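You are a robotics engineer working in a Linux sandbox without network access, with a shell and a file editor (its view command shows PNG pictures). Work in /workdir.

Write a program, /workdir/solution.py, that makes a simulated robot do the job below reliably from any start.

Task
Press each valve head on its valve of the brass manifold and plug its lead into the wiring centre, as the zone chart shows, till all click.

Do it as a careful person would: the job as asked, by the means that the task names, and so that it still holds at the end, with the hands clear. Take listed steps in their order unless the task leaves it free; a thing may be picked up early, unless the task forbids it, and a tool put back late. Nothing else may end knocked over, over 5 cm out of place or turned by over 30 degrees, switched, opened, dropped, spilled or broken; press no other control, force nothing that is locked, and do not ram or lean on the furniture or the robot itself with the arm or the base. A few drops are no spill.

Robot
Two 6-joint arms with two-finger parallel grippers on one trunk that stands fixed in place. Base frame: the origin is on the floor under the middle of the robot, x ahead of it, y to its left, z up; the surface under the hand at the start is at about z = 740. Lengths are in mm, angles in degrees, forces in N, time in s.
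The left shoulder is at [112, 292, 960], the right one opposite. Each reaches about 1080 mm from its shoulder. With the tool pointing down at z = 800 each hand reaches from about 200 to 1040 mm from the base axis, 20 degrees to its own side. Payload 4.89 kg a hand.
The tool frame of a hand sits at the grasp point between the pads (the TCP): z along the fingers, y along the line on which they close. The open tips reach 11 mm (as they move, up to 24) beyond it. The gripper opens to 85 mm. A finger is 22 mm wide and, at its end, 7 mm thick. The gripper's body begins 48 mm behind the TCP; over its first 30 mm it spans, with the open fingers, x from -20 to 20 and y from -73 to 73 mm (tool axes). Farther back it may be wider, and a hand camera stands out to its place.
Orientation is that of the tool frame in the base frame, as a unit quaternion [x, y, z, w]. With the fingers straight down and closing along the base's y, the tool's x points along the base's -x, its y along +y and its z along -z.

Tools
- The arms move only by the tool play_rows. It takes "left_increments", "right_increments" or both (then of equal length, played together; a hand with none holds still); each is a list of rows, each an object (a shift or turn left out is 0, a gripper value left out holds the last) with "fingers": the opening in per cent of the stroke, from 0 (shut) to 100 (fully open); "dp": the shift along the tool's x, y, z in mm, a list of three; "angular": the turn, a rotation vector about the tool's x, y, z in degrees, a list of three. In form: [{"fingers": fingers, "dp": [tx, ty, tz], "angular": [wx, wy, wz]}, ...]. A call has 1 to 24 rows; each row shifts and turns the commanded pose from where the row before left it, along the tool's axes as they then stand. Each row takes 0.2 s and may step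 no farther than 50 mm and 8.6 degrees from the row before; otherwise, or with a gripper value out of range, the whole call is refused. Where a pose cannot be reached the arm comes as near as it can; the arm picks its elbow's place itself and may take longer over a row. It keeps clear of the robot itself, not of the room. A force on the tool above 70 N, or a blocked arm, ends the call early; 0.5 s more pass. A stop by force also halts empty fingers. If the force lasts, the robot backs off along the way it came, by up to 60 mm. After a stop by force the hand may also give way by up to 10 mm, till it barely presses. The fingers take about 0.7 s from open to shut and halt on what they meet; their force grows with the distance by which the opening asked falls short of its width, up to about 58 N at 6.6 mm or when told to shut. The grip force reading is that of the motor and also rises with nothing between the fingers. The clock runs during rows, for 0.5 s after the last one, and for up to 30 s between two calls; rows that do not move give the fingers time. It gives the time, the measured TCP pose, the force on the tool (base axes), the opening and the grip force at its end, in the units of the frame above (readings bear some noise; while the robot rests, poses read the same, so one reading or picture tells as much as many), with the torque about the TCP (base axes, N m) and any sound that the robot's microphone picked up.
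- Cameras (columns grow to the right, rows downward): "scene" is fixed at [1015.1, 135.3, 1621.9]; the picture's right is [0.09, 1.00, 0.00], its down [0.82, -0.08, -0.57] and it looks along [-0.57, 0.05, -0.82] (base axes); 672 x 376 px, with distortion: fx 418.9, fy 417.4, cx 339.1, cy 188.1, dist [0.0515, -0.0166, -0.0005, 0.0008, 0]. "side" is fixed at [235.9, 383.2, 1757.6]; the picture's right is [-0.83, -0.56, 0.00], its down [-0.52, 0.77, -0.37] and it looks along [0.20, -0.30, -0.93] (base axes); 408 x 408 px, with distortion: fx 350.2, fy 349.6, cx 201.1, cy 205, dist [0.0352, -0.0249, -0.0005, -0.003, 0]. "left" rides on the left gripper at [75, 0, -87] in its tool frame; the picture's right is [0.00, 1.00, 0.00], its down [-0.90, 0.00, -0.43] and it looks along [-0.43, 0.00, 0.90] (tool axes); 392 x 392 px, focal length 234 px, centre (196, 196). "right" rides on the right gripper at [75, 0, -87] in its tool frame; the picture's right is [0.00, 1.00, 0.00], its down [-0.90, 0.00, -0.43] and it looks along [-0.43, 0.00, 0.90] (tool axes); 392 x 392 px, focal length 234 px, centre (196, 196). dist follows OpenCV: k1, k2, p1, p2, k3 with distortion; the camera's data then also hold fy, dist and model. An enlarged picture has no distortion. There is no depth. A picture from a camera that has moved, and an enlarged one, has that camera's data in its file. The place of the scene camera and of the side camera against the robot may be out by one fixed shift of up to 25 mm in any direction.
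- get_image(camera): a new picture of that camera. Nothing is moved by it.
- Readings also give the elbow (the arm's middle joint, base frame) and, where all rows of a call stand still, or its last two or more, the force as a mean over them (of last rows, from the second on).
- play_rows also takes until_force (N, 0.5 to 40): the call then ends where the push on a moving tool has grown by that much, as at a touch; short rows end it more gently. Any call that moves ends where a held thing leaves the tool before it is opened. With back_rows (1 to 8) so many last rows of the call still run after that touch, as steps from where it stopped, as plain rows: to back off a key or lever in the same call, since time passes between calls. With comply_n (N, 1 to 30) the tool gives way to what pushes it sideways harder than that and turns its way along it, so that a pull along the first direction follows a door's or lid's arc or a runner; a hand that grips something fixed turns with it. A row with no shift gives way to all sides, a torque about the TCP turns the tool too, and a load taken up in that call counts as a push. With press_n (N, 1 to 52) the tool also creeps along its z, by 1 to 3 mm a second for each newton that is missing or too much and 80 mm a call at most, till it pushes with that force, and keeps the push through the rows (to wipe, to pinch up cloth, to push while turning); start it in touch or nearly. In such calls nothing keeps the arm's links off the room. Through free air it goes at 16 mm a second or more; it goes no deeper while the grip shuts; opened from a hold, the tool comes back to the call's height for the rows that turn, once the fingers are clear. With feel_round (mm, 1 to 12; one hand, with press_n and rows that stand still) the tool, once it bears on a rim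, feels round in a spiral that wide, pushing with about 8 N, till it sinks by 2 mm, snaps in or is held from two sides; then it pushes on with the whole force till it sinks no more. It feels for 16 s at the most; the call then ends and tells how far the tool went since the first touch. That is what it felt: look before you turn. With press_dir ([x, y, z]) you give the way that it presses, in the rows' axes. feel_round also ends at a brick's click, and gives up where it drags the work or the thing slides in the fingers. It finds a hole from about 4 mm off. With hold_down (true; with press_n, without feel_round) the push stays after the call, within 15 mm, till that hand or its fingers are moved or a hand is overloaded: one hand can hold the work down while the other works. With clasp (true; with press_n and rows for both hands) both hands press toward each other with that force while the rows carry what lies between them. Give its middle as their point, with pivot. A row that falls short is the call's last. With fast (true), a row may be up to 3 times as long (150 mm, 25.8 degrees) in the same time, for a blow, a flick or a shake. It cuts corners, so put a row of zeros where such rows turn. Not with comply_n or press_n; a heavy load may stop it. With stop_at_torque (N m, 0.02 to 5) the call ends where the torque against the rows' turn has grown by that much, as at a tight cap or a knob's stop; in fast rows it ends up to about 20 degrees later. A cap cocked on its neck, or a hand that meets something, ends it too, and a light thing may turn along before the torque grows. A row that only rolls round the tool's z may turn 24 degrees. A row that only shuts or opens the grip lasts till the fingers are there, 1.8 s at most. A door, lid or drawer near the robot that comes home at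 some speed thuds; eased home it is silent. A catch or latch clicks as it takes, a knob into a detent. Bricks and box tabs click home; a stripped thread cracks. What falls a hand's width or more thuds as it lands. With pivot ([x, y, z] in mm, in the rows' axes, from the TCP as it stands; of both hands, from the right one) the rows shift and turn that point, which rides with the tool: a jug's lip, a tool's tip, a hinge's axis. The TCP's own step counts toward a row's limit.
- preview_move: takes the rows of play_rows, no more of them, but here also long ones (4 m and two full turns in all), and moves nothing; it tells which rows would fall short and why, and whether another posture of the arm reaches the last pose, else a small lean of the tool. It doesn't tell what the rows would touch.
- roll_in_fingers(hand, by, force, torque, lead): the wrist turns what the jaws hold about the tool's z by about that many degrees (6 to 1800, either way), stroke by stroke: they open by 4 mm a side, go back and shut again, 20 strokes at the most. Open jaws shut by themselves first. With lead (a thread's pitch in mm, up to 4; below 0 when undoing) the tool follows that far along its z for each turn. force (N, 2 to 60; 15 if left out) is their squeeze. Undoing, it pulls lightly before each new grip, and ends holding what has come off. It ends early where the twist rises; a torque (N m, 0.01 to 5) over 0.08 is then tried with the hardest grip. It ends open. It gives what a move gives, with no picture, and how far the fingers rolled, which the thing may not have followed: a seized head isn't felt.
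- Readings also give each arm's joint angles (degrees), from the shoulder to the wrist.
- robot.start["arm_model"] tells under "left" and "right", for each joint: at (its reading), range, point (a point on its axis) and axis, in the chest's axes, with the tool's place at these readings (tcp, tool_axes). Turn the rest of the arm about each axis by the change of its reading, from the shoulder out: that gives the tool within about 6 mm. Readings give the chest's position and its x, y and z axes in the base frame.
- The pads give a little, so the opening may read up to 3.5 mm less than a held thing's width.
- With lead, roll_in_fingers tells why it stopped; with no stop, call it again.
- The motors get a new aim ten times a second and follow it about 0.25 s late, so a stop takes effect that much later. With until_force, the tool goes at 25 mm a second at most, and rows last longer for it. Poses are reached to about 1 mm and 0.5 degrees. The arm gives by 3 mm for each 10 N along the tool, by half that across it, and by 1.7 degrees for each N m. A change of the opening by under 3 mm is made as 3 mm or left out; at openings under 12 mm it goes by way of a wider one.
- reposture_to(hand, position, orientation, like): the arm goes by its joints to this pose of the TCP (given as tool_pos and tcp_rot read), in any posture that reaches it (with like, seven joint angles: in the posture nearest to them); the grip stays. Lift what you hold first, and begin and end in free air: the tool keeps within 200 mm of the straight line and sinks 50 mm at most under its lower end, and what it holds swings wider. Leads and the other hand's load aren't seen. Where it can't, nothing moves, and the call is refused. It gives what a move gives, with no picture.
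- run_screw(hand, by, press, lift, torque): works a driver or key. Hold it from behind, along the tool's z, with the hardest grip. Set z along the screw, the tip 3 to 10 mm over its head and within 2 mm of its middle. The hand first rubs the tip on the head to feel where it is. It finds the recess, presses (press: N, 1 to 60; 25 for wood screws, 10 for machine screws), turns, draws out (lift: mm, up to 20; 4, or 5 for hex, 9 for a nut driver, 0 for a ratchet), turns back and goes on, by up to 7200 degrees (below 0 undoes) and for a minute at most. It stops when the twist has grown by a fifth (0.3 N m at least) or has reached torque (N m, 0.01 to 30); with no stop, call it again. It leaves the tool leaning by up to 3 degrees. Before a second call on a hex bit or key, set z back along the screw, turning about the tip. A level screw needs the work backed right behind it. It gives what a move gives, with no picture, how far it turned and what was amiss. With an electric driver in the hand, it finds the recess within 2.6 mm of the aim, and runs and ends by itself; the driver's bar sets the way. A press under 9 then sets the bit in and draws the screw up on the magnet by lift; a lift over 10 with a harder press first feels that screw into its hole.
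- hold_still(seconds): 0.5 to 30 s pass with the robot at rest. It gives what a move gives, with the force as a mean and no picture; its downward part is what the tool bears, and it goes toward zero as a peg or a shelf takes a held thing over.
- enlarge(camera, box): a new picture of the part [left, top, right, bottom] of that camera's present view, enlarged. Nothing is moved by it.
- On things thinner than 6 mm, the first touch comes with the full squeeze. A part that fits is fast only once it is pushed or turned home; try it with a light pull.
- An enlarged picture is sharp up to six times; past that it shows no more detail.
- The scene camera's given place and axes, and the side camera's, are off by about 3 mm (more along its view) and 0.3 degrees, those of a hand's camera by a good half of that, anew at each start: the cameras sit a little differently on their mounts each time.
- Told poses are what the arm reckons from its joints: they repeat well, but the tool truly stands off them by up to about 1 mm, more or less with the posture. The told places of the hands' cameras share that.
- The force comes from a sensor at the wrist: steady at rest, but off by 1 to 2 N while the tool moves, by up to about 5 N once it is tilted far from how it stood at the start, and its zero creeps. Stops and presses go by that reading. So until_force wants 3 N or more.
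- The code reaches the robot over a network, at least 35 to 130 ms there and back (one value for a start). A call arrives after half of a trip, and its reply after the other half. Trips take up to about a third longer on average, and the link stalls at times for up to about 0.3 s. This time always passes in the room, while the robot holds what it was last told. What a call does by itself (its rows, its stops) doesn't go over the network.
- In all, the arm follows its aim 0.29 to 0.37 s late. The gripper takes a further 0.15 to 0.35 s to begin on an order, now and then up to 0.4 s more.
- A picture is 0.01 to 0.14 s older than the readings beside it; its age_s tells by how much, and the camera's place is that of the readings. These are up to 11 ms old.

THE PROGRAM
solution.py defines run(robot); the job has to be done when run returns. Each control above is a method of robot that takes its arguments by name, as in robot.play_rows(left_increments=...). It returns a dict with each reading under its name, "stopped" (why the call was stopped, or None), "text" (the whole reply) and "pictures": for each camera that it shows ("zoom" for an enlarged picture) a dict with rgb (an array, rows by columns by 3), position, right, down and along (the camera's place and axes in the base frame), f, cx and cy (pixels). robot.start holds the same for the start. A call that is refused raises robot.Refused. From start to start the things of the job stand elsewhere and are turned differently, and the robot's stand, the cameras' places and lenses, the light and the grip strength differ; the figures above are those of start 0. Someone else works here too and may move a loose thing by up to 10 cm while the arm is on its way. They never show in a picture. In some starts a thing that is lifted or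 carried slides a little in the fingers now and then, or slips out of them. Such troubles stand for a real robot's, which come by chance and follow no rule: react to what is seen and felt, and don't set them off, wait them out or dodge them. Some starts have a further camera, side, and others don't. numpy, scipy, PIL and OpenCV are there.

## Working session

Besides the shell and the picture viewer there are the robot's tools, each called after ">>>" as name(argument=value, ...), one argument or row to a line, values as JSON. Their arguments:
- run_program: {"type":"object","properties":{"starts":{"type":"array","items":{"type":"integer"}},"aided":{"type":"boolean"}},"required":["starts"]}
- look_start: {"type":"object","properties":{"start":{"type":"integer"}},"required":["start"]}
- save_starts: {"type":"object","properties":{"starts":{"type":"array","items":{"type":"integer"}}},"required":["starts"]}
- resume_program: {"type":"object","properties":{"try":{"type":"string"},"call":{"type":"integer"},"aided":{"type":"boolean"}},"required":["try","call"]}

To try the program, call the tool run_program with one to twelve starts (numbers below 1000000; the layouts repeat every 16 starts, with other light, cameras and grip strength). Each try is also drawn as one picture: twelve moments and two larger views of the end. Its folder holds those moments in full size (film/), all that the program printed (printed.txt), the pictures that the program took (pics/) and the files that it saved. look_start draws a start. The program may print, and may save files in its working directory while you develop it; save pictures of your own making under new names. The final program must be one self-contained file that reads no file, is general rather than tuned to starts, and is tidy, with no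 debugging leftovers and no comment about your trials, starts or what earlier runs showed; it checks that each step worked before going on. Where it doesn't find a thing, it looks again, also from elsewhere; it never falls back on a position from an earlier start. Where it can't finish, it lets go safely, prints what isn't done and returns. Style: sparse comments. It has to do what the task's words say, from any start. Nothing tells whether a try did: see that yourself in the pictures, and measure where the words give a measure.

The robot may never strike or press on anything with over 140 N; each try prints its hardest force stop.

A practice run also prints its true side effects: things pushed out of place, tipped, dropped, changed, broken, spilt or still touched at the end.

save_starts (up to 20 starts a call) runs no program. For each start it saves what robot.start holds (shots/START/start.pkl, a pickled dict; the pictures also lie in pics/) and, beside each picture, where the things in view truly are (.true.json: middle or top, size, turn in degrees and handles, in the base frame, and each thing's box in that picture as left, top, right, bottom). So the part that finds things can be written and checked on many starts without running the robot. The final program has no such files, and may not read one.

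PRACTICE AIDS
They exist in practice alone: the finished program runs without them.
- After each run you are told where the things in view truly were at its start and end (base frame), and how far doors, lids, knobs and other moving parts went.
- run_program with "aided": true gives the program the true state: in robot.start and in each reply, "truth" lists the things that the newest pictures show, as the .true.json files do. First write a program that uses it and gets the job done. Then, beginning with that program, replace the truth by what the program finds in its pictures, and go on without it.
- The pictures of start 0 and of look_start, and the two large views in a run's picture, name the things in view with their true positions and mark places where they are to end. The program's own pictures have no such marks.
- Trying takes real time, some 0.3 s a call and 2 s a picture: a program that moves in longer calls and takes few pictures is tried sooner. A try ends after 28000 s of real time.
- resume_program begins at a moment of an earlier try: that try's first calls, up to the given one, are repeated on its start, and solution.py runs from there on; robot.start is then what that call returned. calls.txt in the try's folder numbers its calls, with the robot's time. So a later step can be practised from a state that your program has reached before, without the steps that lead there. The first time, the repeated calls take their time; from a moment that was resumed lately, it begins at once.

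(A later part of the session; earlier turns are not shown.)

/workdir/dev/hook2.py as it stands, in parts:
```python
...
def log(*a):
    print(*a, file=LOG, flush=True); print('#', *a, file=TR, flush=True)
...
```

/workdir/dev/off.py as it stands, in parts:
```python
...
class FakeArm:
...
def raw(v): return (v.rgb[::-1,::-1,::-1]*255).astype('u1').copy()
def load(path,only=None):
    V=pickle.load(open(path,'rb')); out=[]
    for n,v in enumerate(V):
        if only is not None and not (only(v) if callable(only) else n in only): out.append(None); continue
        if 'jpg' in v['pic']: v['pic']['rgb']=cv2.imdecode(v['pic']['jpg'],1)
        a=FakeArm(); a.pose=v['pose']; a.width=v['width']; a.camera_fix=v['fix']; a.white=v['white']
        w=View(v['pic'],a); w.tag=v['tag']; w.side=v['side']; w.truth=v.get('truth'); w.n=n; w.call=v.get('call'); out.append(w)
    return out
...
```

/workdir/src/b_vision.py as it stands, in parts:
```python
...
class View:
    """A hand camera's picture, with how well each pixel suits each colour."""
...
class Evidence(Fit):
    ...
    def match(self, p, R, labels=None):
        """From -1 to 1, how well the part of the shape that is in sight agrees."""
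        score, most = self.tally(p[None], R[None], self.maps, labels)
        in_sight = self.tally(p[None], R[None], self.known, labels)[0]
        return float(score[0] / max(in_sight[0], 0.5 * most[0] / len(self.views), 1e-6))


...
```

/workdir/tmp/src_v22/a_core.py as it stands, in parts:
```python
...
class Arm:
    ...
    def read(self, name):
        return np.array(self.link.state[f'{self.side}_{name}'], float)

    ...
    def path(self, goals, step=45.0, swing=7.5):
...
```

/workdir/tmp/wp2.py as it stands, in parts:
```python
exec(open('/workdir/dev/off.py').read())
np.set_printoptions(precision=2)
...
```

```bash
cd /workdir && cat src/b_vision.py src/d_things.py; cat dev/off.py
```

```text
# ---------------------------------------------------------------- pictures

def finger_reach(opening):
    return 24.5 - 13.0 * (min(opening, STROKE) / STROKE) ** 2.8


def gripper_parts(opening):
    """Corners of the convex parts of the gripper that its own camera sees, in the tool frame."""
    tip, half = finger_reach(opening), opening / 2
    parts = [box_corners((-20, -45, -85), (20, 45, -47))]
    for side in (-1, 1):
        parts.append(box_corners((-12, side * (half - 0.5), tip - 42), (12, side * (half + 14), tip + 1)))
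        parts.append(np.vstack([box_corners((-20, side * half, tip - 60), (20, side * (half + 35), tip - 36)),
                                box_corners((-20, side * 5, -85), (20, side * 75, -70))]))
    return parts


class View:
    """A hand camera's picture, with how well each pixel suits each colour."""

    def __init__(self, picture, arm):
        self.picture, self.arm = picture, arm
        self.rgb = np.asarray(picture['rgb'], np.float32) / 255
        self.f, self.centre = picture['f'], np.array([picture['cx'], picture['cy']]) - 0.5
        self.tool, self.opening = arm.pose, arm.width
        self.adjust(arm.camera_fix)
        self.clear = 1 - self.outline([self.tool[0] + part @ self.tool[1].T for part in gripper_parts(self.opening)])
        self._shades = None

    def adjust(self, fix):
        axes = np.column_stack([self.picture[name] for name in ('right', 'down', 'along')])
        self.place = self.picture['position'] + axes @ fix[:3]
        self.axes = axes @ Rotation.from_rotvec(fix[3:], degrees=True).as_matrix()

    def project(self, points):
        local = (points - self.place) @ self.axes
        return self.centre + self.f * local[..., :2] / np.maximum(local[..., 2:], 5)

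    def rays(self, pixels):
        flat = (np.asarray(pixels, float) - self.centre) / self.f
        return np.concatenate([flat, np.ones_like(flat[..., :1])], axis=-1) @ self.axes.T

    def on_level(self, pixels, z):
        rays = self.rays(pixels)
        return self.place + rays * (z - self.place[2]) / np.minimum(rays[..., 2:], -1e-3)

    def sample(self, image, points, outside=0.0):
        pixels = self.project(points).astype(np.float32)
        return cv2.remap(image, pixels, None, cv2.INTER_LINEAR, borderValue=(outside,) * 3)

    def outline(self, parts):
        """The pixels that convex parts, each given by its corners, cover."""
        mask = np.zeros(self.rgb.shape[:2], np.uint8)
        for corners in parts:
            pixels = np.clip(self.project(corners), -2000, 2000)
            cv2.fillConvexPoly(mask, cv2.convexHull(np.round(pixels * 8).astype(np.int32)), 1, shift=3)
        return mask.astype(np.float32)

    @property
    def shades(self):
        if self._shades is None:
            clipped = ramp(self.rgb.min(axis=2, keepdims=True), 0.8, 0.95)
            gain = (1 - clipped) / self.arm.white.astype(np.float32) + clipped
            rgb = cv2.GaussianBlur(self.rgb * gain, (0, 0), 0.6)
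            hue, saturation, value = cv2.split(cv2.cvtColor(rgb, cv2.COLOR_RGB2HSV))
            lit = ramp(value, 0.07, 0.14)

            def tint(middle, width, least):
                return ramp(abs(wrap(hue - middle)), width * 1.4, width) * ramp(saturation, least, least + 0.12) * lit

            # Gloss makes yellow nearly as pale as the wood, but leaves it much stronger in green over blue.
            amber = rgb[..., 1] - rgb[..., 2]
            wood = max(np.median(np.append(amber[(abs(hue - 35) < 5) & (saturation > 0.15)], 0)), 0.07)
            glossy = tint(56, 14, 0.2) * ramp(amber / wood, 2.0, 2.6)
            self._shades = {'green': tint(135, 35, 0.22), 'red': tint(352, 18, 0.32), 'blue': tint(222, 22, 0.27),
                            'yellow': np.maximum(tint(50, 11, 0.48), glossy), 'wood': tint(35, 12, 0.1), 'value': value,
                            'white': ramp(saturation, 0.24, 0.14) * ramp(value, 0.16, 0.28)}
        return self._shades


def level_grid(middle, half_x, half_y, step, z):
    xs, ys = np.meshgrid(np.arange(-half_x, half_x, step), np.arange(-half_y, half_y, step), indexing='ij')
    return np.stack([middle[0] + xs, middle[1] + ys, np.full(xs.shape, z)], axis=-1)


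def white_point(views):
    """The colour cast of a camera: roughly from the gripper's dark grey, then from the white things that it shows."""
    pixels = np.vstack([cv2.blur(view.rgb, (5, 5)).reshape(-1, 3) for view in views]) + 1e-3
    clear = np.concatenate([view.clear.ravel() for view in views]) > 0
    tints, least, most = pixels / pixels.mean(axis=1, keepdims=True), pixels.min(axis=1), pixels.max(axis=1)
    white = np.median(tints[~clear & (most < np.median(most[~clear]))], axis=0)
    white, tints = (3 * white + 1) / 4, tints[clear & (most < 0.97) & (least > 0.4)]
    for width in (0.07, 0.05, 0.04):
        near = np.abs(tints - white).max(axis=1) < width
        if near.sum() > 1000:
            white = np.median(tints[near], axis=0)
    return white


def calibrate(views, middle):
    """The shift and turn of a hand camera on its mount that makes the bench's grain agree between its views."""
    grid = level_grid(middle, 150, 170, 1.0, TABLE)
    maps, valid = [], []
    for view in views:
        grey = view.sample(view.rgb.mean(axis=2), grid)
        detail = cv2.GaussianBlur(grey, (0, 0), 1.2) - cv2.GaussianBlur(grey, (0, 0), 5)
        spread = np.sqrt(cv2.GaussianBlur(detail ** 2, (0, 0), 10)) + 0.003
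        maps.append(np.clip(128 + 40 * detail / spread, 0, 255).astype(np.uint8))
        bare = view.clear * (sum(view.shades[colour] for colour in COLOURS) < 0.3)
        valid.append(cv2.erode((view.sample(bare, grid) > 0.99).astype(np.uint8), np.ones((25, 25), np.uint8)))
    pairs = []
    for i, j in itertools.combinations(range(len(views)), 2):
        corners = cv2.goodFeaturesToTrack(maps[i], 120, 0.05, 10, mask=valid[i] & valid[j], blockSize=9)
        if corners is None:
            continue
        moved, found, error = cv2.calcOpticalFlowPyrLK(maps[i], maps[j], corners, None, winSize=(23, 23), maxLevel=1)
        good = (found[:, 0] > 0) & (error[:, 0] < 20) & (np.linalg.norm(moved - corners, axis=2)[:, 0] < 10)
        spots = [grid[0, 0] + np.column_stack([c[good, 0, ::-1], np.zeros(good.sum())]) for c in (corners, moved)]
        pairs.append((views[i], views[i].project(spots[0]), views[j], views[j].project(spots[1])))
    if sum(len(pair[1]) for pair in pairs) < 25:
        return np.zeros(6)

    def misfit(fix):
        for view in views:
            view.adjust(fix)
        gaps = [(a.on_level(pa, TABLE) - b.on_level(pb, TABLE))[:, :2].ravel() for a, pa, b, pb in pairs]
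        gaps = np.concatenate(gaps)
        return np.concatenate([np.arcsinh(gaps / 0.3) * 0.5, fix / np.array([2, 2, 3, 0.12, 0.12, 0.12])])

    fix = least_squares(misfit, np.zeros(6), loss='soft_l1').x
    misfit(fix)
    return fix


# ---------------------------------------------------------------- shapes

def patches(label, points, normals, area, weight=1.0):
    points = np.reshape(points, (-1, 3))
    return [(label, points, np.broadcast_to(normals, points.shape), np.full(len(points), area * weight))]


def spread(low, high, step):
    count = max(1, int(round(abs(high - low) / step)))
    return low + (np.arange(count) + 0.5) * (high - low) / count, abs(high - low) / count


def lathe(label, start, end, step, weight=1.0):
    """Patches of the surface swept by the line from start to end, each a (radius, z), about the z axis."""
    (r0, z0), (r1, z1) = start, end
    length = np.hypot(r1 - r0, z1 - z0)
    found = []
    for share in spread(0, 1, step / length)[0]:
        radius = r0 + share * (r1 - r0)
        angles, arc = spread(0, 2 * np.pi, min(step / radius, 1.0))
        out = np.column_stack([np.cos(angles), np.sin(angles), 0 * angles])
        found += patches(label, out * radius + Z * (z0 + share * (z1 - z0)), (out * (z1 - z0) + Z * (r0 - r1)) / length,
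                         arc * radius * spread(0, length, step)[1], weight)
    return found


def block(label, low, high, step, weight=1.0):
    found = []
    for axis, side in itertools.product(range(3), (-1, 1)):
        spans = [spread(a, b, step) for a, b in zip(low, high)]
        spans[axis] = np.array([high[axis] if side > 0 else low[axis]]), 1.0
        points = np.array(list(itertools.product(*(span[0] for span in spans))))
        found += patches(label, points, side * np.eye(3)[axis], np.prod([span[1] for span in spans]), weight)
    return found


def band(label, half_x, half_y, width, z, step, weight=1.0, middle=0.0):
    """A flat frame about a rectangle."""
    points = level_grid((middle + step / 2, step / 2), half_x + width, half_y + width, step, z).reshape(-1, 3)
    outside = (abs(points[:, 0] - middle) > half_x) | (abs(points[:, 1]) > half_y)
    return patches(label, points[outside], Z, step ** 2, weight)


def moved(parts, offset):
    return [(label, points + offset, normals, areas) for label, points, normals, areas in parts]


class Shape:
    """A convex thing as patches of surface; a label says what colour a patch has, 'own' being the thing's."""

    def __init__(self, step, *parts):
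        self.step, self.groups = step, {}
        found = sum(parts, [])
        for label in dict.fromkeys(part[0] for part in found):
            self.groups[label] = [np.concatenate([part[k] for part in found if part[0] == label]).astype(np.float32)
                                  for k in (1, 2, 3)]


def head_shape(step):
    low, high, radius = -HEAD_LENGTH / 2, HEAD_LENGTH / 2, HEAD_RADIUS
    seam = high - CAP_LENGTH
    return Shape(step, lathe('white', (0, low), (radius, low), step, 0.3),
                 lathe('white', (radius, low), (radius, seam), step, 0.5),
                 lathe('own', (radius, seam), (radius, high - 6), step),
                 lathe('own', (radius, high - 6), (radius - 4, high), step),
                 lathe('own', (radius - 4, high), (0, high), step))


def plug_shape(step):
    half, end = PLUG_WIDTH / 2 - 0.3, PLUG_LENGTH / 2 - 0.3
    return Shape(step, block('own', (-half, -half, -end), (half, half, end), step),
                 lathe('own', (2.2, -end - 23), (2.2, -end - 11), step, 0.7),
                 lathe('white', (3, -end - 10), (4.5, -end - 3), step, 0.5),
                 lathe('white', (2.5, end + 3), (2.5, end + PIN_LENGTH), step, 0.3))


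SHAPES = {'head': (head_shape(6.0), head_shape(2.5)), 'plug': (plug_shape(4.0), plug_shape(1.6))}


class Fit:
    def climb(self, p, R, shifts, spins, stride, finest):
        """Improves a pose along the given directions and about the given axes; strides are in mm."""
        moves = np.array([[*s, 0, 0, 0] for s in shifts] + [[0, 0, 0, *s] for s in spins], float)
        mixes = [m for m in itertools.product((0, 1, -1), repeat=len(moves)) if np.count_nonzero(m) <= 2]
        moves = np.array(mixes) @ moves
        for _ in range(80):
            places = p + stride * moves[:, :3]
            turns = Rotation.from_rotvec(stride * moves[:, 3:]).as_matrix() @ R
            scores = self.rate(places, turns)
            best = int(np.argmax(scores))
            p, R = places[best], turns[best]
            if best == 0:
                stride /= 2
                if stride < finest:
                    break
        return p, R, scores[best]


class Evidence(Fit):
    """Rates poses of a shape by the area, in mm2, over which some views agree with it rather than disagree."""

    def __init__(self, views, shape, colour=None, near=None, claimed=()):
        """claimed lists (colour, corners) of other things: that colour counts for nothing where they are."""
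        self.shape, self.views, self.near, self.maps, self.known = shape, views, near, [], []
        for view in views:
            shades = view.shades
            known = view.clear
            if colour:
                others = np.minimum(1, sum(shades[c] for c in COLOURS if c != colour))
                fringe = cv2.dilate(others, np.ones((2 * round(view.f / 234) + 1,) * 2))
                known = known * np.maximum(1 - fringe, shades[colour])
            distance = np.linalg.norm(view.place - near) if near is not None else view.place[2] - TABLE
            maps = {}
            for label in shape.groups:
                name = label.removeprefix('not ').replace('own', str(colour))
                agrees = 1 - 2 * shades[name] if label.startswith('not ') else 2 * shades[name] - 1
                agrees = np.minimum(agrees, 1 - view.outline([corners for c, corners in claimed if c == name]))
                maps[label] = cv2.GaussianBlur((agrees * known).astype(np.float32), (0, 0),
                                               max(0.4 * shape.step * view.f / distance, 0.5))
            self.maps.append(maps)
            self.known.append(dict.fromkeys(maps, known.astype(np.float32)))

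    def tally(self, places, turns, images, labels=None):
        """For a batch of poses, the sum of the images over the shape's visible area, and that area."""
        score, most = np.zeros(len(places)), np.zeros(len(places))
        for view, maps in zip(self.views, images):
            eyes = np.einsum('nij,ni->nj', turns, view.place - places).astype(np.float32)
            to_camera = (turns.transpose(0, 2, 1) @ view.axes).astype(np.float32)
            origins = ((places - view.place) @ view.axes).astype(np.float32)
            for label in labels or maps:
                points, normals, areas = self.shape.groups[label]
                local = points @ to_camera + origins[:, None]
                depth = np.maximum(local[..., 2:], 5)
                pixels = (view.centre + view.f * local[..., :2] / depth).astype(np.float32)
                scale = depth.mean(axis=1) if self.near is None else (self.near - view.place) @ view.axes[:, 2]
                seen = np.maximum(eyes @ normals.T - np.sum(points * normals, axis=1), 0) * areas
                seen *= scale ** 2 / depth[..., 0] ** 3
                score += np.sum(seen * cv2.remap(maps[label], pixels, None, cv2.INTER_LINEAR), axis=1)
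                most += seen.sum(axis=1)
        return score / len(self.views), most / len(self.views)

    def rate(self, places, turns):
        return np.concatenate([self.tally(places[k:k + 1500], turns[k:k + 1500], self.maps)[0]
                               for k in range(0, len(places), 1500)])

    def match(self, p, R, labels=None):
        """From -1 to 1, how well the part of the shape that is in sight agrees."""
        score, most = self.tally(p[None], R[None], self.maps, labels)
        in_sight = self.tally(p[None], R[None], self.known, labels)[0]
        return float(score[0] / max(in_sight[0], 0.5 * most[0] / len(self.views), 1e-6))


def rim(radius, z, *slopes):
    """A round edge, as points, tangents and the normals of its two faces; a slope is a normal's (outward, z)."""
    out = np.array([heading(angle) for angle in spread(0, 360, 110 / radius)[0]])
    return out * radius + Z * z, np.cross(Z, out), *(out * outward + Z * up for outward, up in slopes)
< truncated lines 291-295 >
...or, points.shape) for vector in (unit(end - start), *normals))


def plug_edges():
    half, axes = np.array([PLUG_WIDTH, PLUG_WIDTH, PLUG_LENGTH]) / 2 - 0.4, np.eye(3)
    edges, end = [], PLUG_LENGTH / 2
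    for k, first, second in itertools.product(range(3), (-1, 1), (-1, 1)):
        a, b = first * axes[k - 1], second * axes[k - 2]
        edges.append(ridge((a + b - 0.85 * axes[k]) * half, (a + b + 0.85 * axes[k]) * half, a, b))
    for side in (-Y, Y):
        edges.append(ridge(4.4 * side - Z * end, 3 * side - Z * (end + 10), -Z, X))
        edges.append(ridge(2.5 * side + Z * end, 2.5 * side + Z * (end + PIN_LENGTH - 1), Z, Z))
    return edges + [rim(4.4, -end, (1, -1), (1, -1)), rim(3, -end - 10, (1, -1), (1, 0))]


EDGES = {'plug': plug_edges(),
         'head': [rim(HEAD_RADIUS - 0.3, -HEAD_LENGTH / 2, (1, 0), (0, -1)), rim(CAP_RADIUS, HEAD_LENGTH / 2, (1, 0.3), (0, 1)),
                  rim(HEAD_RADIUS, HEAD_LENGTH / 2 - CAP_LENGTH, (1, 0), (1, 0.15))]}


class Edges(Fit):
    """Rates poses of a thing, from 0 to 1, by the contrast that a picture shows along its edges."""

    def __init__(self, view, kind, blur):
        self.view, self.edges = view, [np.concatenate(part).astype(np.float32) for part in zip(*EDGES[kind])]
        rgb = cv2.GaussianBlur(view.rgb, (0, 0), blur) + 0.02
        total = rgb.sum(axis=2, keepdims=True)
        features = np.dstack([9 * rgb / total, np.log(total)])
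        du, dv = (cv2.Sobel(features, -1, *order, scale=blur / 8) for order in ((1, 0), (0, 1)))
        self.map = np.dstack([(du * du).sum(axis=2), 2 * (du * dv).sum(axis=2), (dv * dv).sum(axis=2), view.clear])

    def rate(self, places, turns):
        view, (points, tangents, *normals) = self.view, self.edges
        eyes = np.einsum('nij,ni->nj', turns, view.place - places)
        facing = np.max([eyes @ n.T - np.sum(points * n, axis=1) for n in normals], axis=0) > 0
        spots = places[:, None] + points @ turns.transpose(0, 2, 1)
        pixels = view.project(spots)
        dv, du = np.moveaxis((view.project(spots + tangents @ turns.transpose(0, 2, 1)) - pixels) * [1, -1], -1, 0)
        uu, uv, vv, clear = np.moveaxis(cv2.remap(self.map, pixels.astype(np.float32), None, cv2.INTER_LINEAR), -1, 0)
        length = np.hypot(du, dv) + 1e-6
        contrast = np.sqrt(np.maximum(uu * du * du + uv * du * dv + vv * dv * dv, 0)) / length
        weights = length * facing * clear
        return np.sum(weights * contrast / (contrast + 0.1), axis=1) / (weights.sum(axis=1) + 20)
# ---------------------------------------------------------------- heads, plugs and leads

def stub_shape(step):
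    """The sleeve and the first stretch of lead where they leave a head, along the head's x."""
    along_z = (lathe('white', (4, HEAD_RADIUS + 1), (4, HEAD_RADIUS + 9), step, 0.5)
               + lathe('own', (2.2, HEAD_RADIUS + 10), (2.2, HEAD_RADIUS + 17), step))
    R = turn(Y, 90)
    return Shape(step, [(label, points @ R.T + Z * STUB_LEVEL, normals @ R.T, areas)
                        for label, points, normals, areas in along_z])


def cup_shape(step):
    """A head that stands on its cap, of which hardly any colour shows."""
    low, high = -HEAD_LENGTH / 2, HEAD_LENGTH / 2
    return Shape(step, lathe('white', (0, low), (HEAD_RADIUS, low), step),
                 lathe('white', (HEAD_RADIUS, low), (HEAD_RADIUS, high - CAP_LENGTH), step),
                 lathe('not white', (HEAD_RADIUS + 6, high), (HEAD_RADIUS + 14, high), step, 0.6))


def drum(radius, low, high):
    return np.array([radius * heading(angle) + Z * z for angle in range(0, 360, 20) for z in (low, high)])


class Thing:
    """A head (z toward its cap, x toward its lead) or a plug (z toward its pin) where it was seen.

    With a match of 0 its place is only a guess.
    """

    def __init__(self, kind, colour, p, R, match=1.0):
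        self.kind, self.colour, self.p, self.R, self.match = kind, colour, p, R, match

    @property
    def name(self):
        return f'{self.colour} {self.kind}'

    @property
    def axis(self):
        return self.R[:, 2]

    def placed(self, points):
        return self.p + points @ self.R.T

    def hull(self, margin=0.0):
        if self.kind == 'head':
            return self.placed(drum(HEAD_RADIUS + margin, -HEAD_LENGTH / 2 - margin, HEAD_LENGTH / 2 + margin))
        half = np.array([PLUG_WIDTH, PLUG_WIDTH, PLUG_LENGTH]) / 2 + margin
        return self.placed(box_corners(-half, half))

    def stub(self):
        """The stiff start of a head's lead, which stands out farther when it does not rest on the bench."""
        end = HEAD_RADIUS + (22 if self.p[2] > VALVE_SEAT else 12)
        return self.placed(np.mgrid[HEAD_RADIUS:end:2, -4:5:4, -4:5:4].reshape(3, -1).T + Z * STUB_LEVEL)

    def obstacles(self):
        if not self.match:
            return []
        if self.kind == 'head':
            return [obstacle(self.hull(), self.axis, abs(self.axis[2])), obstacle(self.stub(), self.R[:, 0])]
        half = np.array([PLUG_WIDTH / 2, PLUG_WIDTH / 2, PLUG_LENGTH / 2 + PIN_LENGTH - 2])
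        return [obstacle(self.placed(box_corners(-half, half)), self.axis)]

    def claims(self, margin=2.0):
        if not self.match:
            return []
        if self.kind == 'plug':
            return [(self.colour, self.hull(margin))]
        cap = drum(HEAD_RADIUS + margin, HEAD_LENGTH / 2 - CAP_LENGTH - margin, HEAD_LENGTH / 2 + margin)
        return [(self.colour, self.placed(cap)), ('white', self.hull(margin))]


def colour_spots(views, colour, grid, size, claimed, count):
    """The places in a stack of level grids at which the views best agree on a patch of the colour."""
    total, weight = 0.0, 0.3
    flat = grid.reshape(-1, grid.shape[2], 3)
    for view in views:
        free = view.shades[colour] * view.clear * (1 - view.outline([part for c, part in claimed if c == colour]))
        blur = size * view.f / np.linalg.norm(view.place - grid.mean(axis=(0, 1, 2)))
        total = total + np.sqrt(view.sample(cv2.GaussianBlur(free.astype(np.float32), (0, 0), blur), flat))
        weight = weight + view.sample(view.clear, flat)
    score, points, spots = (total / np.maximum(weight, 2.3)).ravel(), grid.reshape(-1, 3), []
    while len(spots) < count and score.max() > 0.3:
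        spots.append(points[np.argmax(score)])
        score[np.linalg.norm((points - spots[-1]) * [1, 1, 0.5], axis=1) < 4 * size] = 0
    return spots


def resting_poses(kind, spot, level):
    """Ways in which a thing with its coloured part near spot can rest on a level surface."""
    lying = [frame(heading(yaw), Z) for yaw in range(0, 360, 15)]
    if kind == 'plug':
        poses, step = [(Z * PLUG_WIDTH / 2, R) for R in lying], 4.0
    else:
        poses, step = [(Z * HEAD_RADIUS - R[:, 2] * (HEAD_LENGTH - CAP_LENGTH) / 2, R) for R in lying], 6.0
        poses += [(Z * HEAD_LENGTH / 2, frame(up, X)) for up in (Z, -Z)]
    about = level_grid(spot, 2 * step, 2 * step, step * 0.99, level).reshape(-1, 1, 3)
    places = about + np.array([p for p, _ in poses])
    return places.reshape(-1, 3), np.tile([R for _, R in poses], (len(about), 1, 1))


def find_exit(views, head, near, claimed):
    """Turns a head's x to where its lead leaves it; gives the share of the views that show the lead there."""
    turns = head.R @ Rotation.from_rotvec(np.outer(range(0, 360, 5), Z), degrees=True).as_matrix()
    evidence = Evidence(views, stub_shape(1.5), head.colour, near, claimed + head.claims(1))
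    head.R = turns[np.argmax(evidence.rate(np.tile(head.p, (len(turns), 1)), turns))]
    start = head.placed(box_corners((HEAD_RADIUS + 11, -1, STUB_LEVEL - 1), (HEAD_RADIUS + 13, 1, STUB_LEVEL + 2)))
    return np.mean([view.sample(view.shades[head.colour], start[None]).max() for view in views])


def find_thing(views, kind, colour, middle, half, claimed, near=None):
    """Searches the bench about middle for a head or plug by its colour; None if it is not there."""
    size, lever = (7.0, 26.0) if kind == 'head' else (4.0, 16.0)
    grid = np.array([level_grid(middle, *half, 5.0, z) for z in TABLE + np.array([8, 22, 36, 50, 70, 90, 112, 135])])
    coarse, fine = (Evidence(views, shape, colour, near, claimed) for shape in SHAPES[kind])
    fits = []
    for spot in colour_spots(views, colour, grid, size, claimed, 4):
        for level in {TABLE, BOARD_TOP, max(BOARD_TOP, spot[2] - size * 2.5), max(TABLE, spot[2] - size * 6)}:
            places, turns = resting_poses(kind, spot, level)
            best = np.argmax(coarse.rate(places, turns))
            fits.append(coarse.climb(places[best], turns[best], [X, Y], [Z / lever], 2, 1))
    if not fits:
        return None
    p, R, _ = max(fits, key=lambda fit: fit[2])
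    p, R, resting = fine.climb(p, R, [X, Y], [Z / lever], 1, 0.1)
    spins = R.T[:2] / lever if kind == 'head' else R.T / lever
    p_free, R_free, free = fine.climb(*coarse.climb(p, R, np.eye(3), spins, 2, 1)[:2], np.eye(3), spins, 1, 0.1)
    apart = np.linalg.norm(p_free - p) > 2.5 or R[:, 2] @ R_free[:, 2] < 0.997 or angle_between(R, R_free) > 15
    if p[2] > TABLE + 30 or (apart and free > resting * (1.06 if near is None else 1.015)):
        p, R = p_free, R_free
    thing = Thing(kind, colour, p, R, min(fine.match(p, R), fine.match(p, R, ['own'])))
    if thing.match < 0.25:
        return None
    if kind == 'head':
        find_exit(views, thing, near, claimed)
    return thing


def find_upturned(views, kind, colour, middle, half, claimed, near=None):
    """Searches for a head that stands on its cap, by its white body and the colour of its lead."""
    coarse, fine = (Evidence(views, cup_shape(step), colour, near, claimed) for step in (7.0, 2.5))
    places, R = level_grid(middle, *half, 7.0, TABLE + HEAD_LENGTH / 2).reshape(-1, 3), frame(-Z, X)
    scores = coarse.rate(places, np.broadcast_to(R, (len(places), 3, 3)))
    for _ in range(3):
        p = fine.climb(places[np.argmax(scores)], R, [X, Y], [], 2, 0.1)[0]
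        head = Thing(kind, colour, p, R, fine.match(p, R))
        if head.match > 0.55 and find_exit(views, head, near, claimed) > 0.2:
            return head
        scores[np.linalg.norm(places - p, axis=1) < 35] = -np.inf
    return None


def leads_about(views, middle, half, claimed):
    """By colour, the places near middle at which the views agree on a lead."""
    grid = np.concatenate([level_grid(middle, half, half, 2.0, z) for z in np.arange(TABLE + 2, middle[2] + 70, 2.0)])
    hidden = [view.sample(np.maximum(1 - view.clear, view.outline([part for _, part in claimed])), grid, 1.0) > 0.5
              for view in views]
    found = {}
    for colour in COLOURS:
        own = [part for c, part in claimed if c == colour]
        shown = np.array([view.sample(view.shades[colour] * view.clear * (1 - view.outline(own)), grid) > 0.5 for view in views])
        found[colour] = grid[(shown | hidden).all(axis=0) & (shown.sum(axis=0) >= 2)]
    return found


def along_lead(points, start):
    """How far each point of a lead lies along it from start; gaps count the more, the wider they are."""
    tree = cKDTree(points)
    gaps = tree.sparse_distance_matrix(tree, 30).tocsr()
    gaps.data *= np.maximum(gaps.data / 8, 1)
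    distance, first = tree.query(start)
    return distance + dijkstra(gaps, indices=first)


def leads_from_above(views, middle, claimed):
    """By colour, the places on the bench that leads lie on or pass over."""
    grid, found = level_grid(middle, 200, 520, 3.0, TABLE + 3), {}
    steep = [np.linalg.norm((grid - view.place)[..., :2], axis=-1) < 270 for view in views]
    for colour in COLOURS:
        own = [part for c, part in claimed if c == colour]
        shown = [view.sample(view.shades[colour] * view.clear * (1 - view.outline(own)), grid) > 0.4 for view in views]
        found[colour] = grid[np.any(np.logical_and(shown, steep), axis=0)]
    return found


def cover(views, thing):
    """The share of a thing that other colours' leads hide from the steepest view."""
    view = min(views, key=lambda view: np.linalg.norm((view.place - thing.p)[:2]))
    inside = view.outline([thing.hull(-1)])
    return float((inside * sum(view.shades[c] for c in COLOURS if c != thing.colour)).sum() / max(inside.sum(), 1))
import pickle,glob,sys,time
for f in sorted(glob.glob('/workdir/src/[a-y]_*.py')): exec(compile(open(f).read(),f,'exec'))
np.set_printoptions(precision=1,suppress=True,linewidth=200)
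class FakeArm:
    def __init__(s): s.camera_fix=np.zeros(6); s.white=np.ones(3)
def mk(v,arms):
    a=arms[v['side']]; a.pose=v['pose']; a.width=v['width']; w=View(v['pic'],a); w.tag=v['tag']; w.side=v['side']; return w
def dataset(s,cal=True):
    V,T,_=pickle.load(open(f'/workdir/runs/007_start{s}/views.pkl','rb'))
    arms={k:FakeArm() for k in('left','right')}
    for k,g in(('left',1),('right',-1)):
        arms[k].white=white_point([mk(v,arms) for v in V if v['side']==k and v['tag'] in('over','cal')])
        if cal: arms[k].camera_fix=calibrate([mk(v,arms) for v in V if v['side']==k and v['tag']=='cal'],np.array([450,g*130,740.]))
    return [mk(v,arms) for v in V],T,arms
def paint(v):
    s=v.shades; out=np.zeros(v.rgb.shape,'f4')
    for k,c in dict(green=(0,1,0),red=(0,0,1),blue=(1,.3,0),yellow=(0,1,1),white=(.7,.7,.7)).items(): out+=s[k][...,None]*np.array(c,'f4')
    out=out*(.4+.6*v.clear[...,None]); out[...,0]+=.25*(1-v.clear)
    return (np.clip(out,0,1)*255).astype('u1')[::-1,::-1].copy()
def raw(v): return (v.rgb[::-1,::-1,::-1]*255).astype('u1').copy()
def load(path,only=None):
    V=pickle.load(open(path,'rb')); out=[]
    for n,v in enumerate(V):
        if only is not None and not (only(v) if callable(only) else n in only): out.append(None); continue
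        if 'jpg' in v['pic']: v['pic']['rgb']=cv2.imdecode(v['pic']['jpg'],1)
        a=FakeArm(); a.pose=v['pose']; a.width=v['width']; a.camera_fix=v['fix']; a.white=v['white']
        w=View(v['pic'],a); w.tag=v['tag']; w.side=v['side']; w.truth=v.get('truth'); w.n=n; w.call=v.get('call'); out.append(w)
    return out
MAN={0:(625,250),1:(725,150),2:(675,200),3:(675,150),4:(625,100),5:(625,150),6:(625,100),7:(625,100),8:(625,200),9:(625,200),10:(525,150),11:(625,50),12:(625,100)}
def tname(kind,colour): return f'{colour} valve head' if kind=='head' else f'{colour} zone plug'
def draw(v,things):
    im=(v.rgb[:,:,::-1]*255).astype('u1').copy(); k=2; im=cv2.resize(im,None,fx=k,fy=k,interpolation=cv2.INTER_CUBIC)
    for t in things:
        if t is None: continue
        P=lambda x:np.round((v.project(x)+.5)*k-.5).astype('i4')
        cv2.polylines(im,[cv2.convexHull(P(t.hull()))],True,(255,0,255),1)
        cv2.line(im,tuple(P(t.p).tolist()),tuple(P(t.p+t.axis*35).tolist()),(255,255,0),1)
        if t.kind=='head':
            b=t.p+t.axis*STUB_LEVEL; cv2.line(im,tuple(P(b+t.R[:,0]*21).tolist()),tuple(P(b+t.R[:,0]*42).tolist()),(0,0,0),2)
    return im[::-1,::-1]
```

```bash
cd /workdir && cat > tmp/stg.py <<'EOF'
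exec(open('/workdir/dev/off.py').read())
import re,os
out=[]
for d in sorted(glob.glob('/workdir/runs/0[23]*_start*')):
    r=int(os.path.basename(d)[:3])
    if r not in (21,23,24,30) or not os.path.exists(d+'/views.pkl'): continue
    L=open(d+'/log.txt').read().split('\n')
    key=None; purpose=None; items=[]
    for i,l in enumerate(L):
        m=re.match(r'======== @\d+ v\d+ (\w+) (\w+)',l)
        if m: key=m.groups()
        m=re.match(r'run @\d+ v\d+ \[.*?\] (\w+) (\w+) .* goal \[(.*)\]',l)
        if m: purpose=m.group(2); goal=np.array(m.group(3).split(),float)
        m=re.match(r'sight_hold @\d+ v(\d+)',l)
        if m and key[0]=='plug' and purpose=='fit':
            nxt=[x for x in L[i+1:i+8] if re.match('press|SETBACK|socket_cr|sight_hold',x)]
            items.append((int(m.group(1))-1,key[1],goal,nxt[0] if nxt else ''))
    if not items: continue
    V=pickle.load(open(d+'/views.pkl','rb'))
    for n,c,g,res in items:
        v=V[n]
        if 'jpg' not in v['pic']:
            v['pic']=dict(v['pic'],jpg=cv2.imencode('.jpg',np.asarray(v['pic']['rgb']),[cv2.IMWRITE_JPEG_QUALITY,96])[1],rgb=None)
        out.append(dict(v,run=os.path.basename(d),n=n,colour=c,goal=g,res=res))
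    del V
pickle.dump(out,open('/workdir/tmp/staging.pkl','wb'))
print(len(out))
EOF
python3 tmp/stg.py; cat > tmp/stg2.py <<'EOF'
exec(open('/workdir/dev/off.py').read())
S=pickle.load(open('/workdir/tmp/staging.pkl','rb'))
def view(v):
    v['pic']['rgb']=cv2.imdecode(v['pic']['jpg'],1)
    a=FakeArm(); a.pose=v['pose']; a.width=v['width']; a.camera_fix=v['fix']; a.white=v['white']
    return View(v['pic'],a)
def sheet(idx,cols=10,size=156,name='a',fn=None):
    ims=[]
    for k in idx:
        w=view(S[k]); im=cv2.resize(fn(S[k],w) if fn else raw(w),(size,size),interpolation=cv2.INTER_AREA)
        cv2.putText(im,str(k),(3,12),0,.45,(255,0,255),1); ims.append(im)
    while len(ims)%cols: ims.append(ims[0]*0)
    cv2.imwrite(f'/workdir/tmp/{name}.png',np.vstack([np.hstack(ims[k:k+cols]) for k in range(0,len(ims),cols)]))
EOF
python3 - <<'EOF'
exec(open('/workdir/tmp/stg2.py').read())
sheet(range(len(S)-60,len(S)),10)
for k in range(len(S)):
    if 'press' in S[k]['res'] and re.search(r' 1 off',S[k]['res']) if (re:=__import__('re')) else 0: continue
    print(k,S[k]['run'],S[k]['n'],S[k]['colour'],S[k]['res'][:90])
print([k for k in range(len(S)) if S[k]['run'] in('030_start85','030_start86','030_start91')])
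EOF
```

```text
156
0 023_start59 102 yellow socket_crossed @490 v103 YES 
1 023_start59 111 red socket_crossed @529 v112 YES 
2 023_start59 141 red press @656 v142 True off [-0.1 -0.7  0.5] F [-24.7   5.3   3.3] 
3 023_start59 153 yellow press @712 v154 True off [ 0.7 -0.4 -0.3] F [-23.6   6.    2.8] 
4 023_start59 162 blue press @766 v163 True off [ 0.8 -0.7  0.3] F [-22.8   6.2   0.9] 
5 023_start59 171 green press @818 v172 True off [1.  0.5 0.7] F [-21.7   0.4   4.1] 
6 023_start60 95 red press @484 v96 True off [ 1.7 -0.1  0.2] F [-25.9   2.7  -1.2] 
7 023_start60 104 yellow press @538 v105 True off [ 1.5 -0.  -0.7] F [-21.7   3.4   0.3] 
8 023_start60 113 blue press @594 v114 True off [ 1.1 -0.4  0.3] F [-23.7   5.4   1. ] 
9 023_start60 122 green press @646 v123 True off [-1.7 -0.6  0.5] F [-20.9   3.    1.1] 
10 023_start61 90 red press @455 v91 True off [-1.4 -0.3  1. ] F [-26.3  -2.5   4.1] 
11 023_start61 99 yellow press @507 v100 True off [-2.1  0.  -0. ] F [-25.1   8.1   4.3] 
12 023_start61 108 blue press @559 v109 True off [-1.   0.2  0.1] F [-21.7   4.7   3.1] 
13 023_start61 117 green press @613 v118 True off [-0.4 -0.4 -0.1] F [-27.3  -0.9   1.4] 
14 023_start62 90 red press @460 v91 True off [ 0.5 -0.3 -0.1] F [-22.7   4.   -0.3] 
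15 023_start62 104 yellow press @540 v105 True off [ 1.  -0.2  0.2] F [-26.1   6.5  -0.8] 
16 023_start62 113 blue press @597 v114 True off [ 0.8 -0.1 -0.2] F [-26.8   5.5   1. ] 
17 023_start62 127 green press @673 v128 True off [-4.2  0.   0.8] F [-22.    3.9   2.9] 
18 023_start64 111 red press @543 v112 True off [ 0.7  1.3 -0. ] F [-21.4   5.1   3.3] 
19 023_start64 120 yellow press @589 v121 False off [-14.5  -0.5   0.8] F [-27.1   3.6   6.8] 
20 023_start64 121 yellow sight_hold @635 v131 d [ 0.1 -0.   0.1] ang 1.8 c 0.62 w 16.3 | nominal  | seen  
21 023_start64 130 blue press @650 v131 True off [-0.5  1.3  0.6] F [-27.1   7.    3.1] 
22 023_start64 139 green press @705 v140 True off [-0.4  1.2  0.1] F [-22.6   4.2   2.4] 
23 023_start65 97 red press @497 v98 True off [ 0.9  0.7 -0. ] F [-23.2   2.8   1.5] 
24 023_start65 106 yellow press @552 v107 True off [1.3 0.6 0.3] F [-25.1   6.5  -0.9] 
25 023_start65 115 blue press @608 v116 True off [0.7 0.5 0.1] F [-24.4   6.9   1. ] 
26 023_start65 129 green press @690 v130 True off [1.2 0.5 0.2] F [-25.6   6.3   1.7] 
27 023_start67 141 red press @650 v142 True off [ 1.7 -0.6  0.1] F [-25.8   3.2   1.2] 
28 023_start67 150 yellow socket_crossed @689 v151 YES 
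29 023_start67 191 yellow press @861 v192 False off [ 8.2 -1.1  1.1] F [-57.    6.2   6.1] 
30 023_start67 192 yellow press @868 v193 False off [ 7.  -0.9  2.1] F [-3.9 -1.4 -0.6] 
31 023_start67 193 yellow press @875 v194 False off [ 7.2 -0.6  2.3] F [-3.6 -1.5 -0.8] 
32 023_start67 213 yellow press @966 v214 True off [ 1.1 -0.2  0.4] F [-24.1   3.4   3.7] 
33 023_start67 229 blue press @1051 v230 True off [ 1.2 -0.7  0.3] F [-25.5   4.8   1.3] 
34 023_start67 238 green press @1099 v239 False off [-8.  -0.3  0.9] F [-22.5   3.7   1.4] 
35 023_start67 239 green press @1120 v240 False off [10.6 -2.4  8.4] F [-36.8   6.7   7.1] 
36 023_start67 240 green SETBACK @1130 v241 the green plug has slid too far in the fingers
37 023_start67 260 green press @1219 v261 False off [ 2.7 -0.7 -0.1] F [-58.    9.3   7.2] 
38 023_start67 261 green press @1240 v262 False off [ 7.4 -1.3  3.4] F [-57.7  10.4   9.9] 
39 023_start67 262 green press @1260 v263 False off [ 7.1 -2.   0.7] F [-58.2  11.1   9.6] 
40 023_start67 274 green press @1320 v275 True off [ 1.6 -0.2 -1.4] F [-21.2  -2.1   2.1] 
41 023_start68 183 red press @762 v184 True off [ 1.5 -0.3  0.2] F [-24.2   4.1  -0.5] 
42 023_start68 192 yellow socket_crossed @803 v193 YES 
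43 023_start68 204 yellow press @863 v205 True off [ 1.6 -0.1 -0.4] F [-21.7   4.2   0.4] 
44 023_start68 218 blue press @944 v219 True off [ 2.4 -0.5 -0.2] F [-21.5   5.6  -0.5] 
45 023_start68 227 green press @1001 v228 True off [ 2.8 -0.1 -0.4] F [-27.4   6.6   2.4] 
46 023_start69 90 red press @462 v91 True off [1.8 1.  0.2] F [-20.2   4.9   3.4] 
47 023_start69 104 yellow press @543 v105 True off [1.1 1.1 0. ] F [-23.3   8.8   2.6] 
48 023_start69 139 blue press @703 v140 True off [ 2.   0.8 -0. ] F [-20.3   8.9   4.9] 
49 023_start69 153 green press @782 v154 True off [ 2.   1.  -0.1] F [-20.2   7.5   4. ] 
50 023_start74 106 red press @520 v107 True off [ 1.1 -0.3  0.6] F [-21.3   4.1   2. ] 
51 023_start74 120 yellow press @600 v121 True off [ 1.6 -0.7 -0. ] F [-19.8   2.2   0.6] 
52 023_start74 129 blue press @653 v130 True off [-4.6 -0.7 -0.5] F [-23.5   4.9   0.1] 
53 023_start74 138 green press @707 v139 True off [ 2.1 -0.5 -0.2] F [-23.6   1.5   2.7] 
54 023_start79 95 red press @486 v96 True off [ 1.2 -0.5 -0.2] F [-19.9   4.    1.4] 
55 023_start79 104 yellow press @539 v105 True off [ 1.3 -0.6 -0.1] F [-20.    3.2  -1.3] 
56 023_start79 113 blue press @594 v114 True off [ 1.  -0.4  0.3] F [-20.    3.5   0.5] 
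57 023_start79 122 green press @648 v123 True off [ 1.6 -0.3 -1.3] F [-22.5   0.3   2.1] 
58 023_start83 107 red press @545 v108 True off [ 3.  -0.3  0.2] F [-25.    0.6   2.9] 
59 023_start83 144 yellow press @703 v145 True off [ 3.3 -0.8  0.5] F [-26.5   1.1   3.3] 
60 023_start83 153 blue press @755 v154 True off [ 1.1 -0.3  0.4] F [-24.3  -1.8   3.9] 
61 023_start83 162 green press @810 v163 True off [ 2.5 -0.5  0.4] F [-24.7  -1.8   3.7] 
62 024_start66 119 red press @615 v120 True off [ 1.1 -1.   0.5] F [-20.8   0.1   0.6] 
63 024_start66 140 yellow press @730 v141 True off [ 1.7 -0.7  0.6] F [-22.3  -0.4   1.8] 
64 024_start66 401 green press @1758 v402 True off [ 0.8 -1.   0. ] F [-26.    1.1   0.2] 
65 024_start66 498 blue press @2129 v499 True off [ 0.6 -0.6  0.1] F [-22.8   3.7   1.6] 
66 024_start70 107 red press @545 v108 True off [ 0.5  0.1 -0.2] F [-21.    2.7   0.2] 
67 024_start70 116 yellow press @599 v117 True off [ 1.  -0.  -0.1] F [-21.8   3.8   3.3] 
68 024_start70 125 blue press @653 v126 True off [ 0.3 -0.   0.1] F [-23.5   4.5   1.9] 
69 024_start70 134 green press @706 v135 True off [-0.2 -0.   0.2] F [-22.4   3.9   2.1] 
70 024_start71 85 red press @437 v86 True off [1.8 0.6 0.2] F [-21.    6.7   2.1] 
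71 024_start71 134 yellow press @628 v135 True off [2.1 0.5 0.1] F [-23.1   7.5   2.6] 
72 024_start71 143 blue press @681 v144 True off [ 1.7  0.3 -0.5] F [-23.4  -1.6   4. ] 
73 024_start71 157 green press @761 v158 True off [ 2.1  0.5 -0.3] F [-19.6   7.4   0.8] 
74 024_start72 102 red press @515 v103 True off [ 0.3  0.5 -0.1] F [-20.2   3.7   3.5] 
75 024_start72 116 yellow press @594 v117 True off [1.2 0.3 0.2] F [-20.6   4.8   1.4] 
76 024_start72 125 blue press @647 v126 True off [ 0.8  0.4 -0.1] F [-23.3   6.6   1.6] 
77 024_start72 161 green press @793 v162 True off [ 0.2  0.3 -0.1] F [-23.3   4.7   3.9] 
78 024_start73 90 red press @462 v91 True off [ 1.6 -0.1 -0.1] F [-21.7   2.3   1.5] 
79 024_start73 117 yellow press @593 v118 True off [ 2.5 -0.1  0.4] F [-23.7   2.8   1.6] 
80 024_start73 190 blue press @891 v191 True off [ 1.8 -0.3 -1.1] F [-25.1   4.7  -1.4] 
81 024_start73 202 green press @950 v203 True off [2.1 0.1 0.4] F [-23.2   3.2   4.1] 
82 024_start75 124 red press @605 v125 True off [ 0.4 -1.3  0.3] F [-26.1   5.2   2.9] 
83 024_start75 133 yellow press @653 v134 False off [-11.9  -0.8   0.1] F [-24.5   5.3   1.2] 
84 024_start75 134 yellow sight_hold @699 v144 d [-0.1 -0.  -0.1] ang 1.8 c 0.61 w 16.0 | nominal  | seen  
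85 024_start75 143 blue press @714 v144 True off [ 0.8  0.  -0.1] F [-25.4   0.    3. ] 
86 024_start75 152 green press @768 v153 True off [ 1.3  0.1 -0.3] F [-21.1  -1.8   1.6] 
87 024_start76 95 red press @486 v96 True off [ 1.7 -0.5 -0.1] F [-22.2   1.    0.9] 
88 024_start76 104 yellow press @541 v105 True off [-0.2 -0.4 -0.1] F [-22.7   3.    1.9] 
89 024_start76 118 blue press @626 v119 True off [ 1.3 -0.4  0.2] F [-23.1   6.7   0.7] 
90 024_start76 127 green press @681 v128 True off [ 0.4 -0.6 -0.1] F [-25.2   3.7   2.9] 
91 024_start77 90 red press @456 v91 True off [ 1.6 -0.1 -0.1] F [-28.1   4.4   3.8] 
92 024_start77 99 yellow press @511 v100 True off [2.6 0.1 0.2] F [-24.7   2.4   2.6] 
93 024_start77 108 blue press @566 v109 True off [ 1.9 -0.2  0.4] F [-24.6   7.2   2.4] 
94 024_start77 117 green press @619 v118 True off [1.1 0.2 0.2] F [-20.6  -0.7   2.6] 
95 024_start78 90 red press @461 v91 True off [2.4 0.3 0. ] F [-21.4   8.3   2. ] 
96 024_start78 104 yellow press @542 v105 True off [1.7 0.4 0.3] F [-19.3   6.4   1.3] 
97 024_start78 113 blue press @596 v114 True off [2.1 0.4 0. ] F [-23.8  11.    3.3] 
98 024_start78 122 green press @650 v123 True off [0.9 0.2 0.4] F [-19.2   8.8   2.5] 
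99 024_start80 237 red press @1037 v238 True off [ 1.3  0.4 -0.4] F [-20.5   3.7   3.9] 
100 024_start80 256 blue press @1127 v257 True off [ 0.2 -0.1  0.1] F [-22.4   5.9   0.6] 
101 024_start80 312 green press @1361 v313 True off [ 0.2  0.4 -0.2] F [-21.7   4.5   2.5] 
102 024_start99 126 red press @612 v127 True off [ 1.  -0.   0.1] F [-20.5   4.3   0.3] 
103 024_start99 156 yellow press @739 v157 True off [ 0.3  0.2 -0.1] F [-23.    5.7   0.8] 
104 024_start99 194 blue press @896 v195 True off [ 1.8  0.6 -0.4] F [-21.9  -0.5   4. ] 
105 024_start99 208 green press @978 v209 True off [ 0.5 -0.   0.9] F [-25.6   6.1   3.7] 
106 030_start81 156 yellow press @762 v157 0 off [-8.5 -0.2  0.3] F [-22.8   2.9   1.7] 
107 030_start81 157 yellow 
113 030_start82 171 blue press @825 v172 0 off [-2.4  0.8  0.9] F [-39.   -1.9   6.6] 
114 030_start82 172 blue press @842 v173 0 off [5.3 1.3 2.6] F [-46.9  -4.5   7.9] 
115 030_start82 173 blue press @858 v174 0 off [4.5 0.9 2.2] F [-44.6  -2.9   7.7] 
124 030_start85 113 blue socket_crossed @583 v114 YES 
129 030_start86 135 blue press @694 v136 0 off [-7.4  0.1  0.3] F [-25.5  -1.6   4.1] 
[122, 123, 124, 125, 126, 127, 128, 129, 130, 131, 144, 145, 146, 147]
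```

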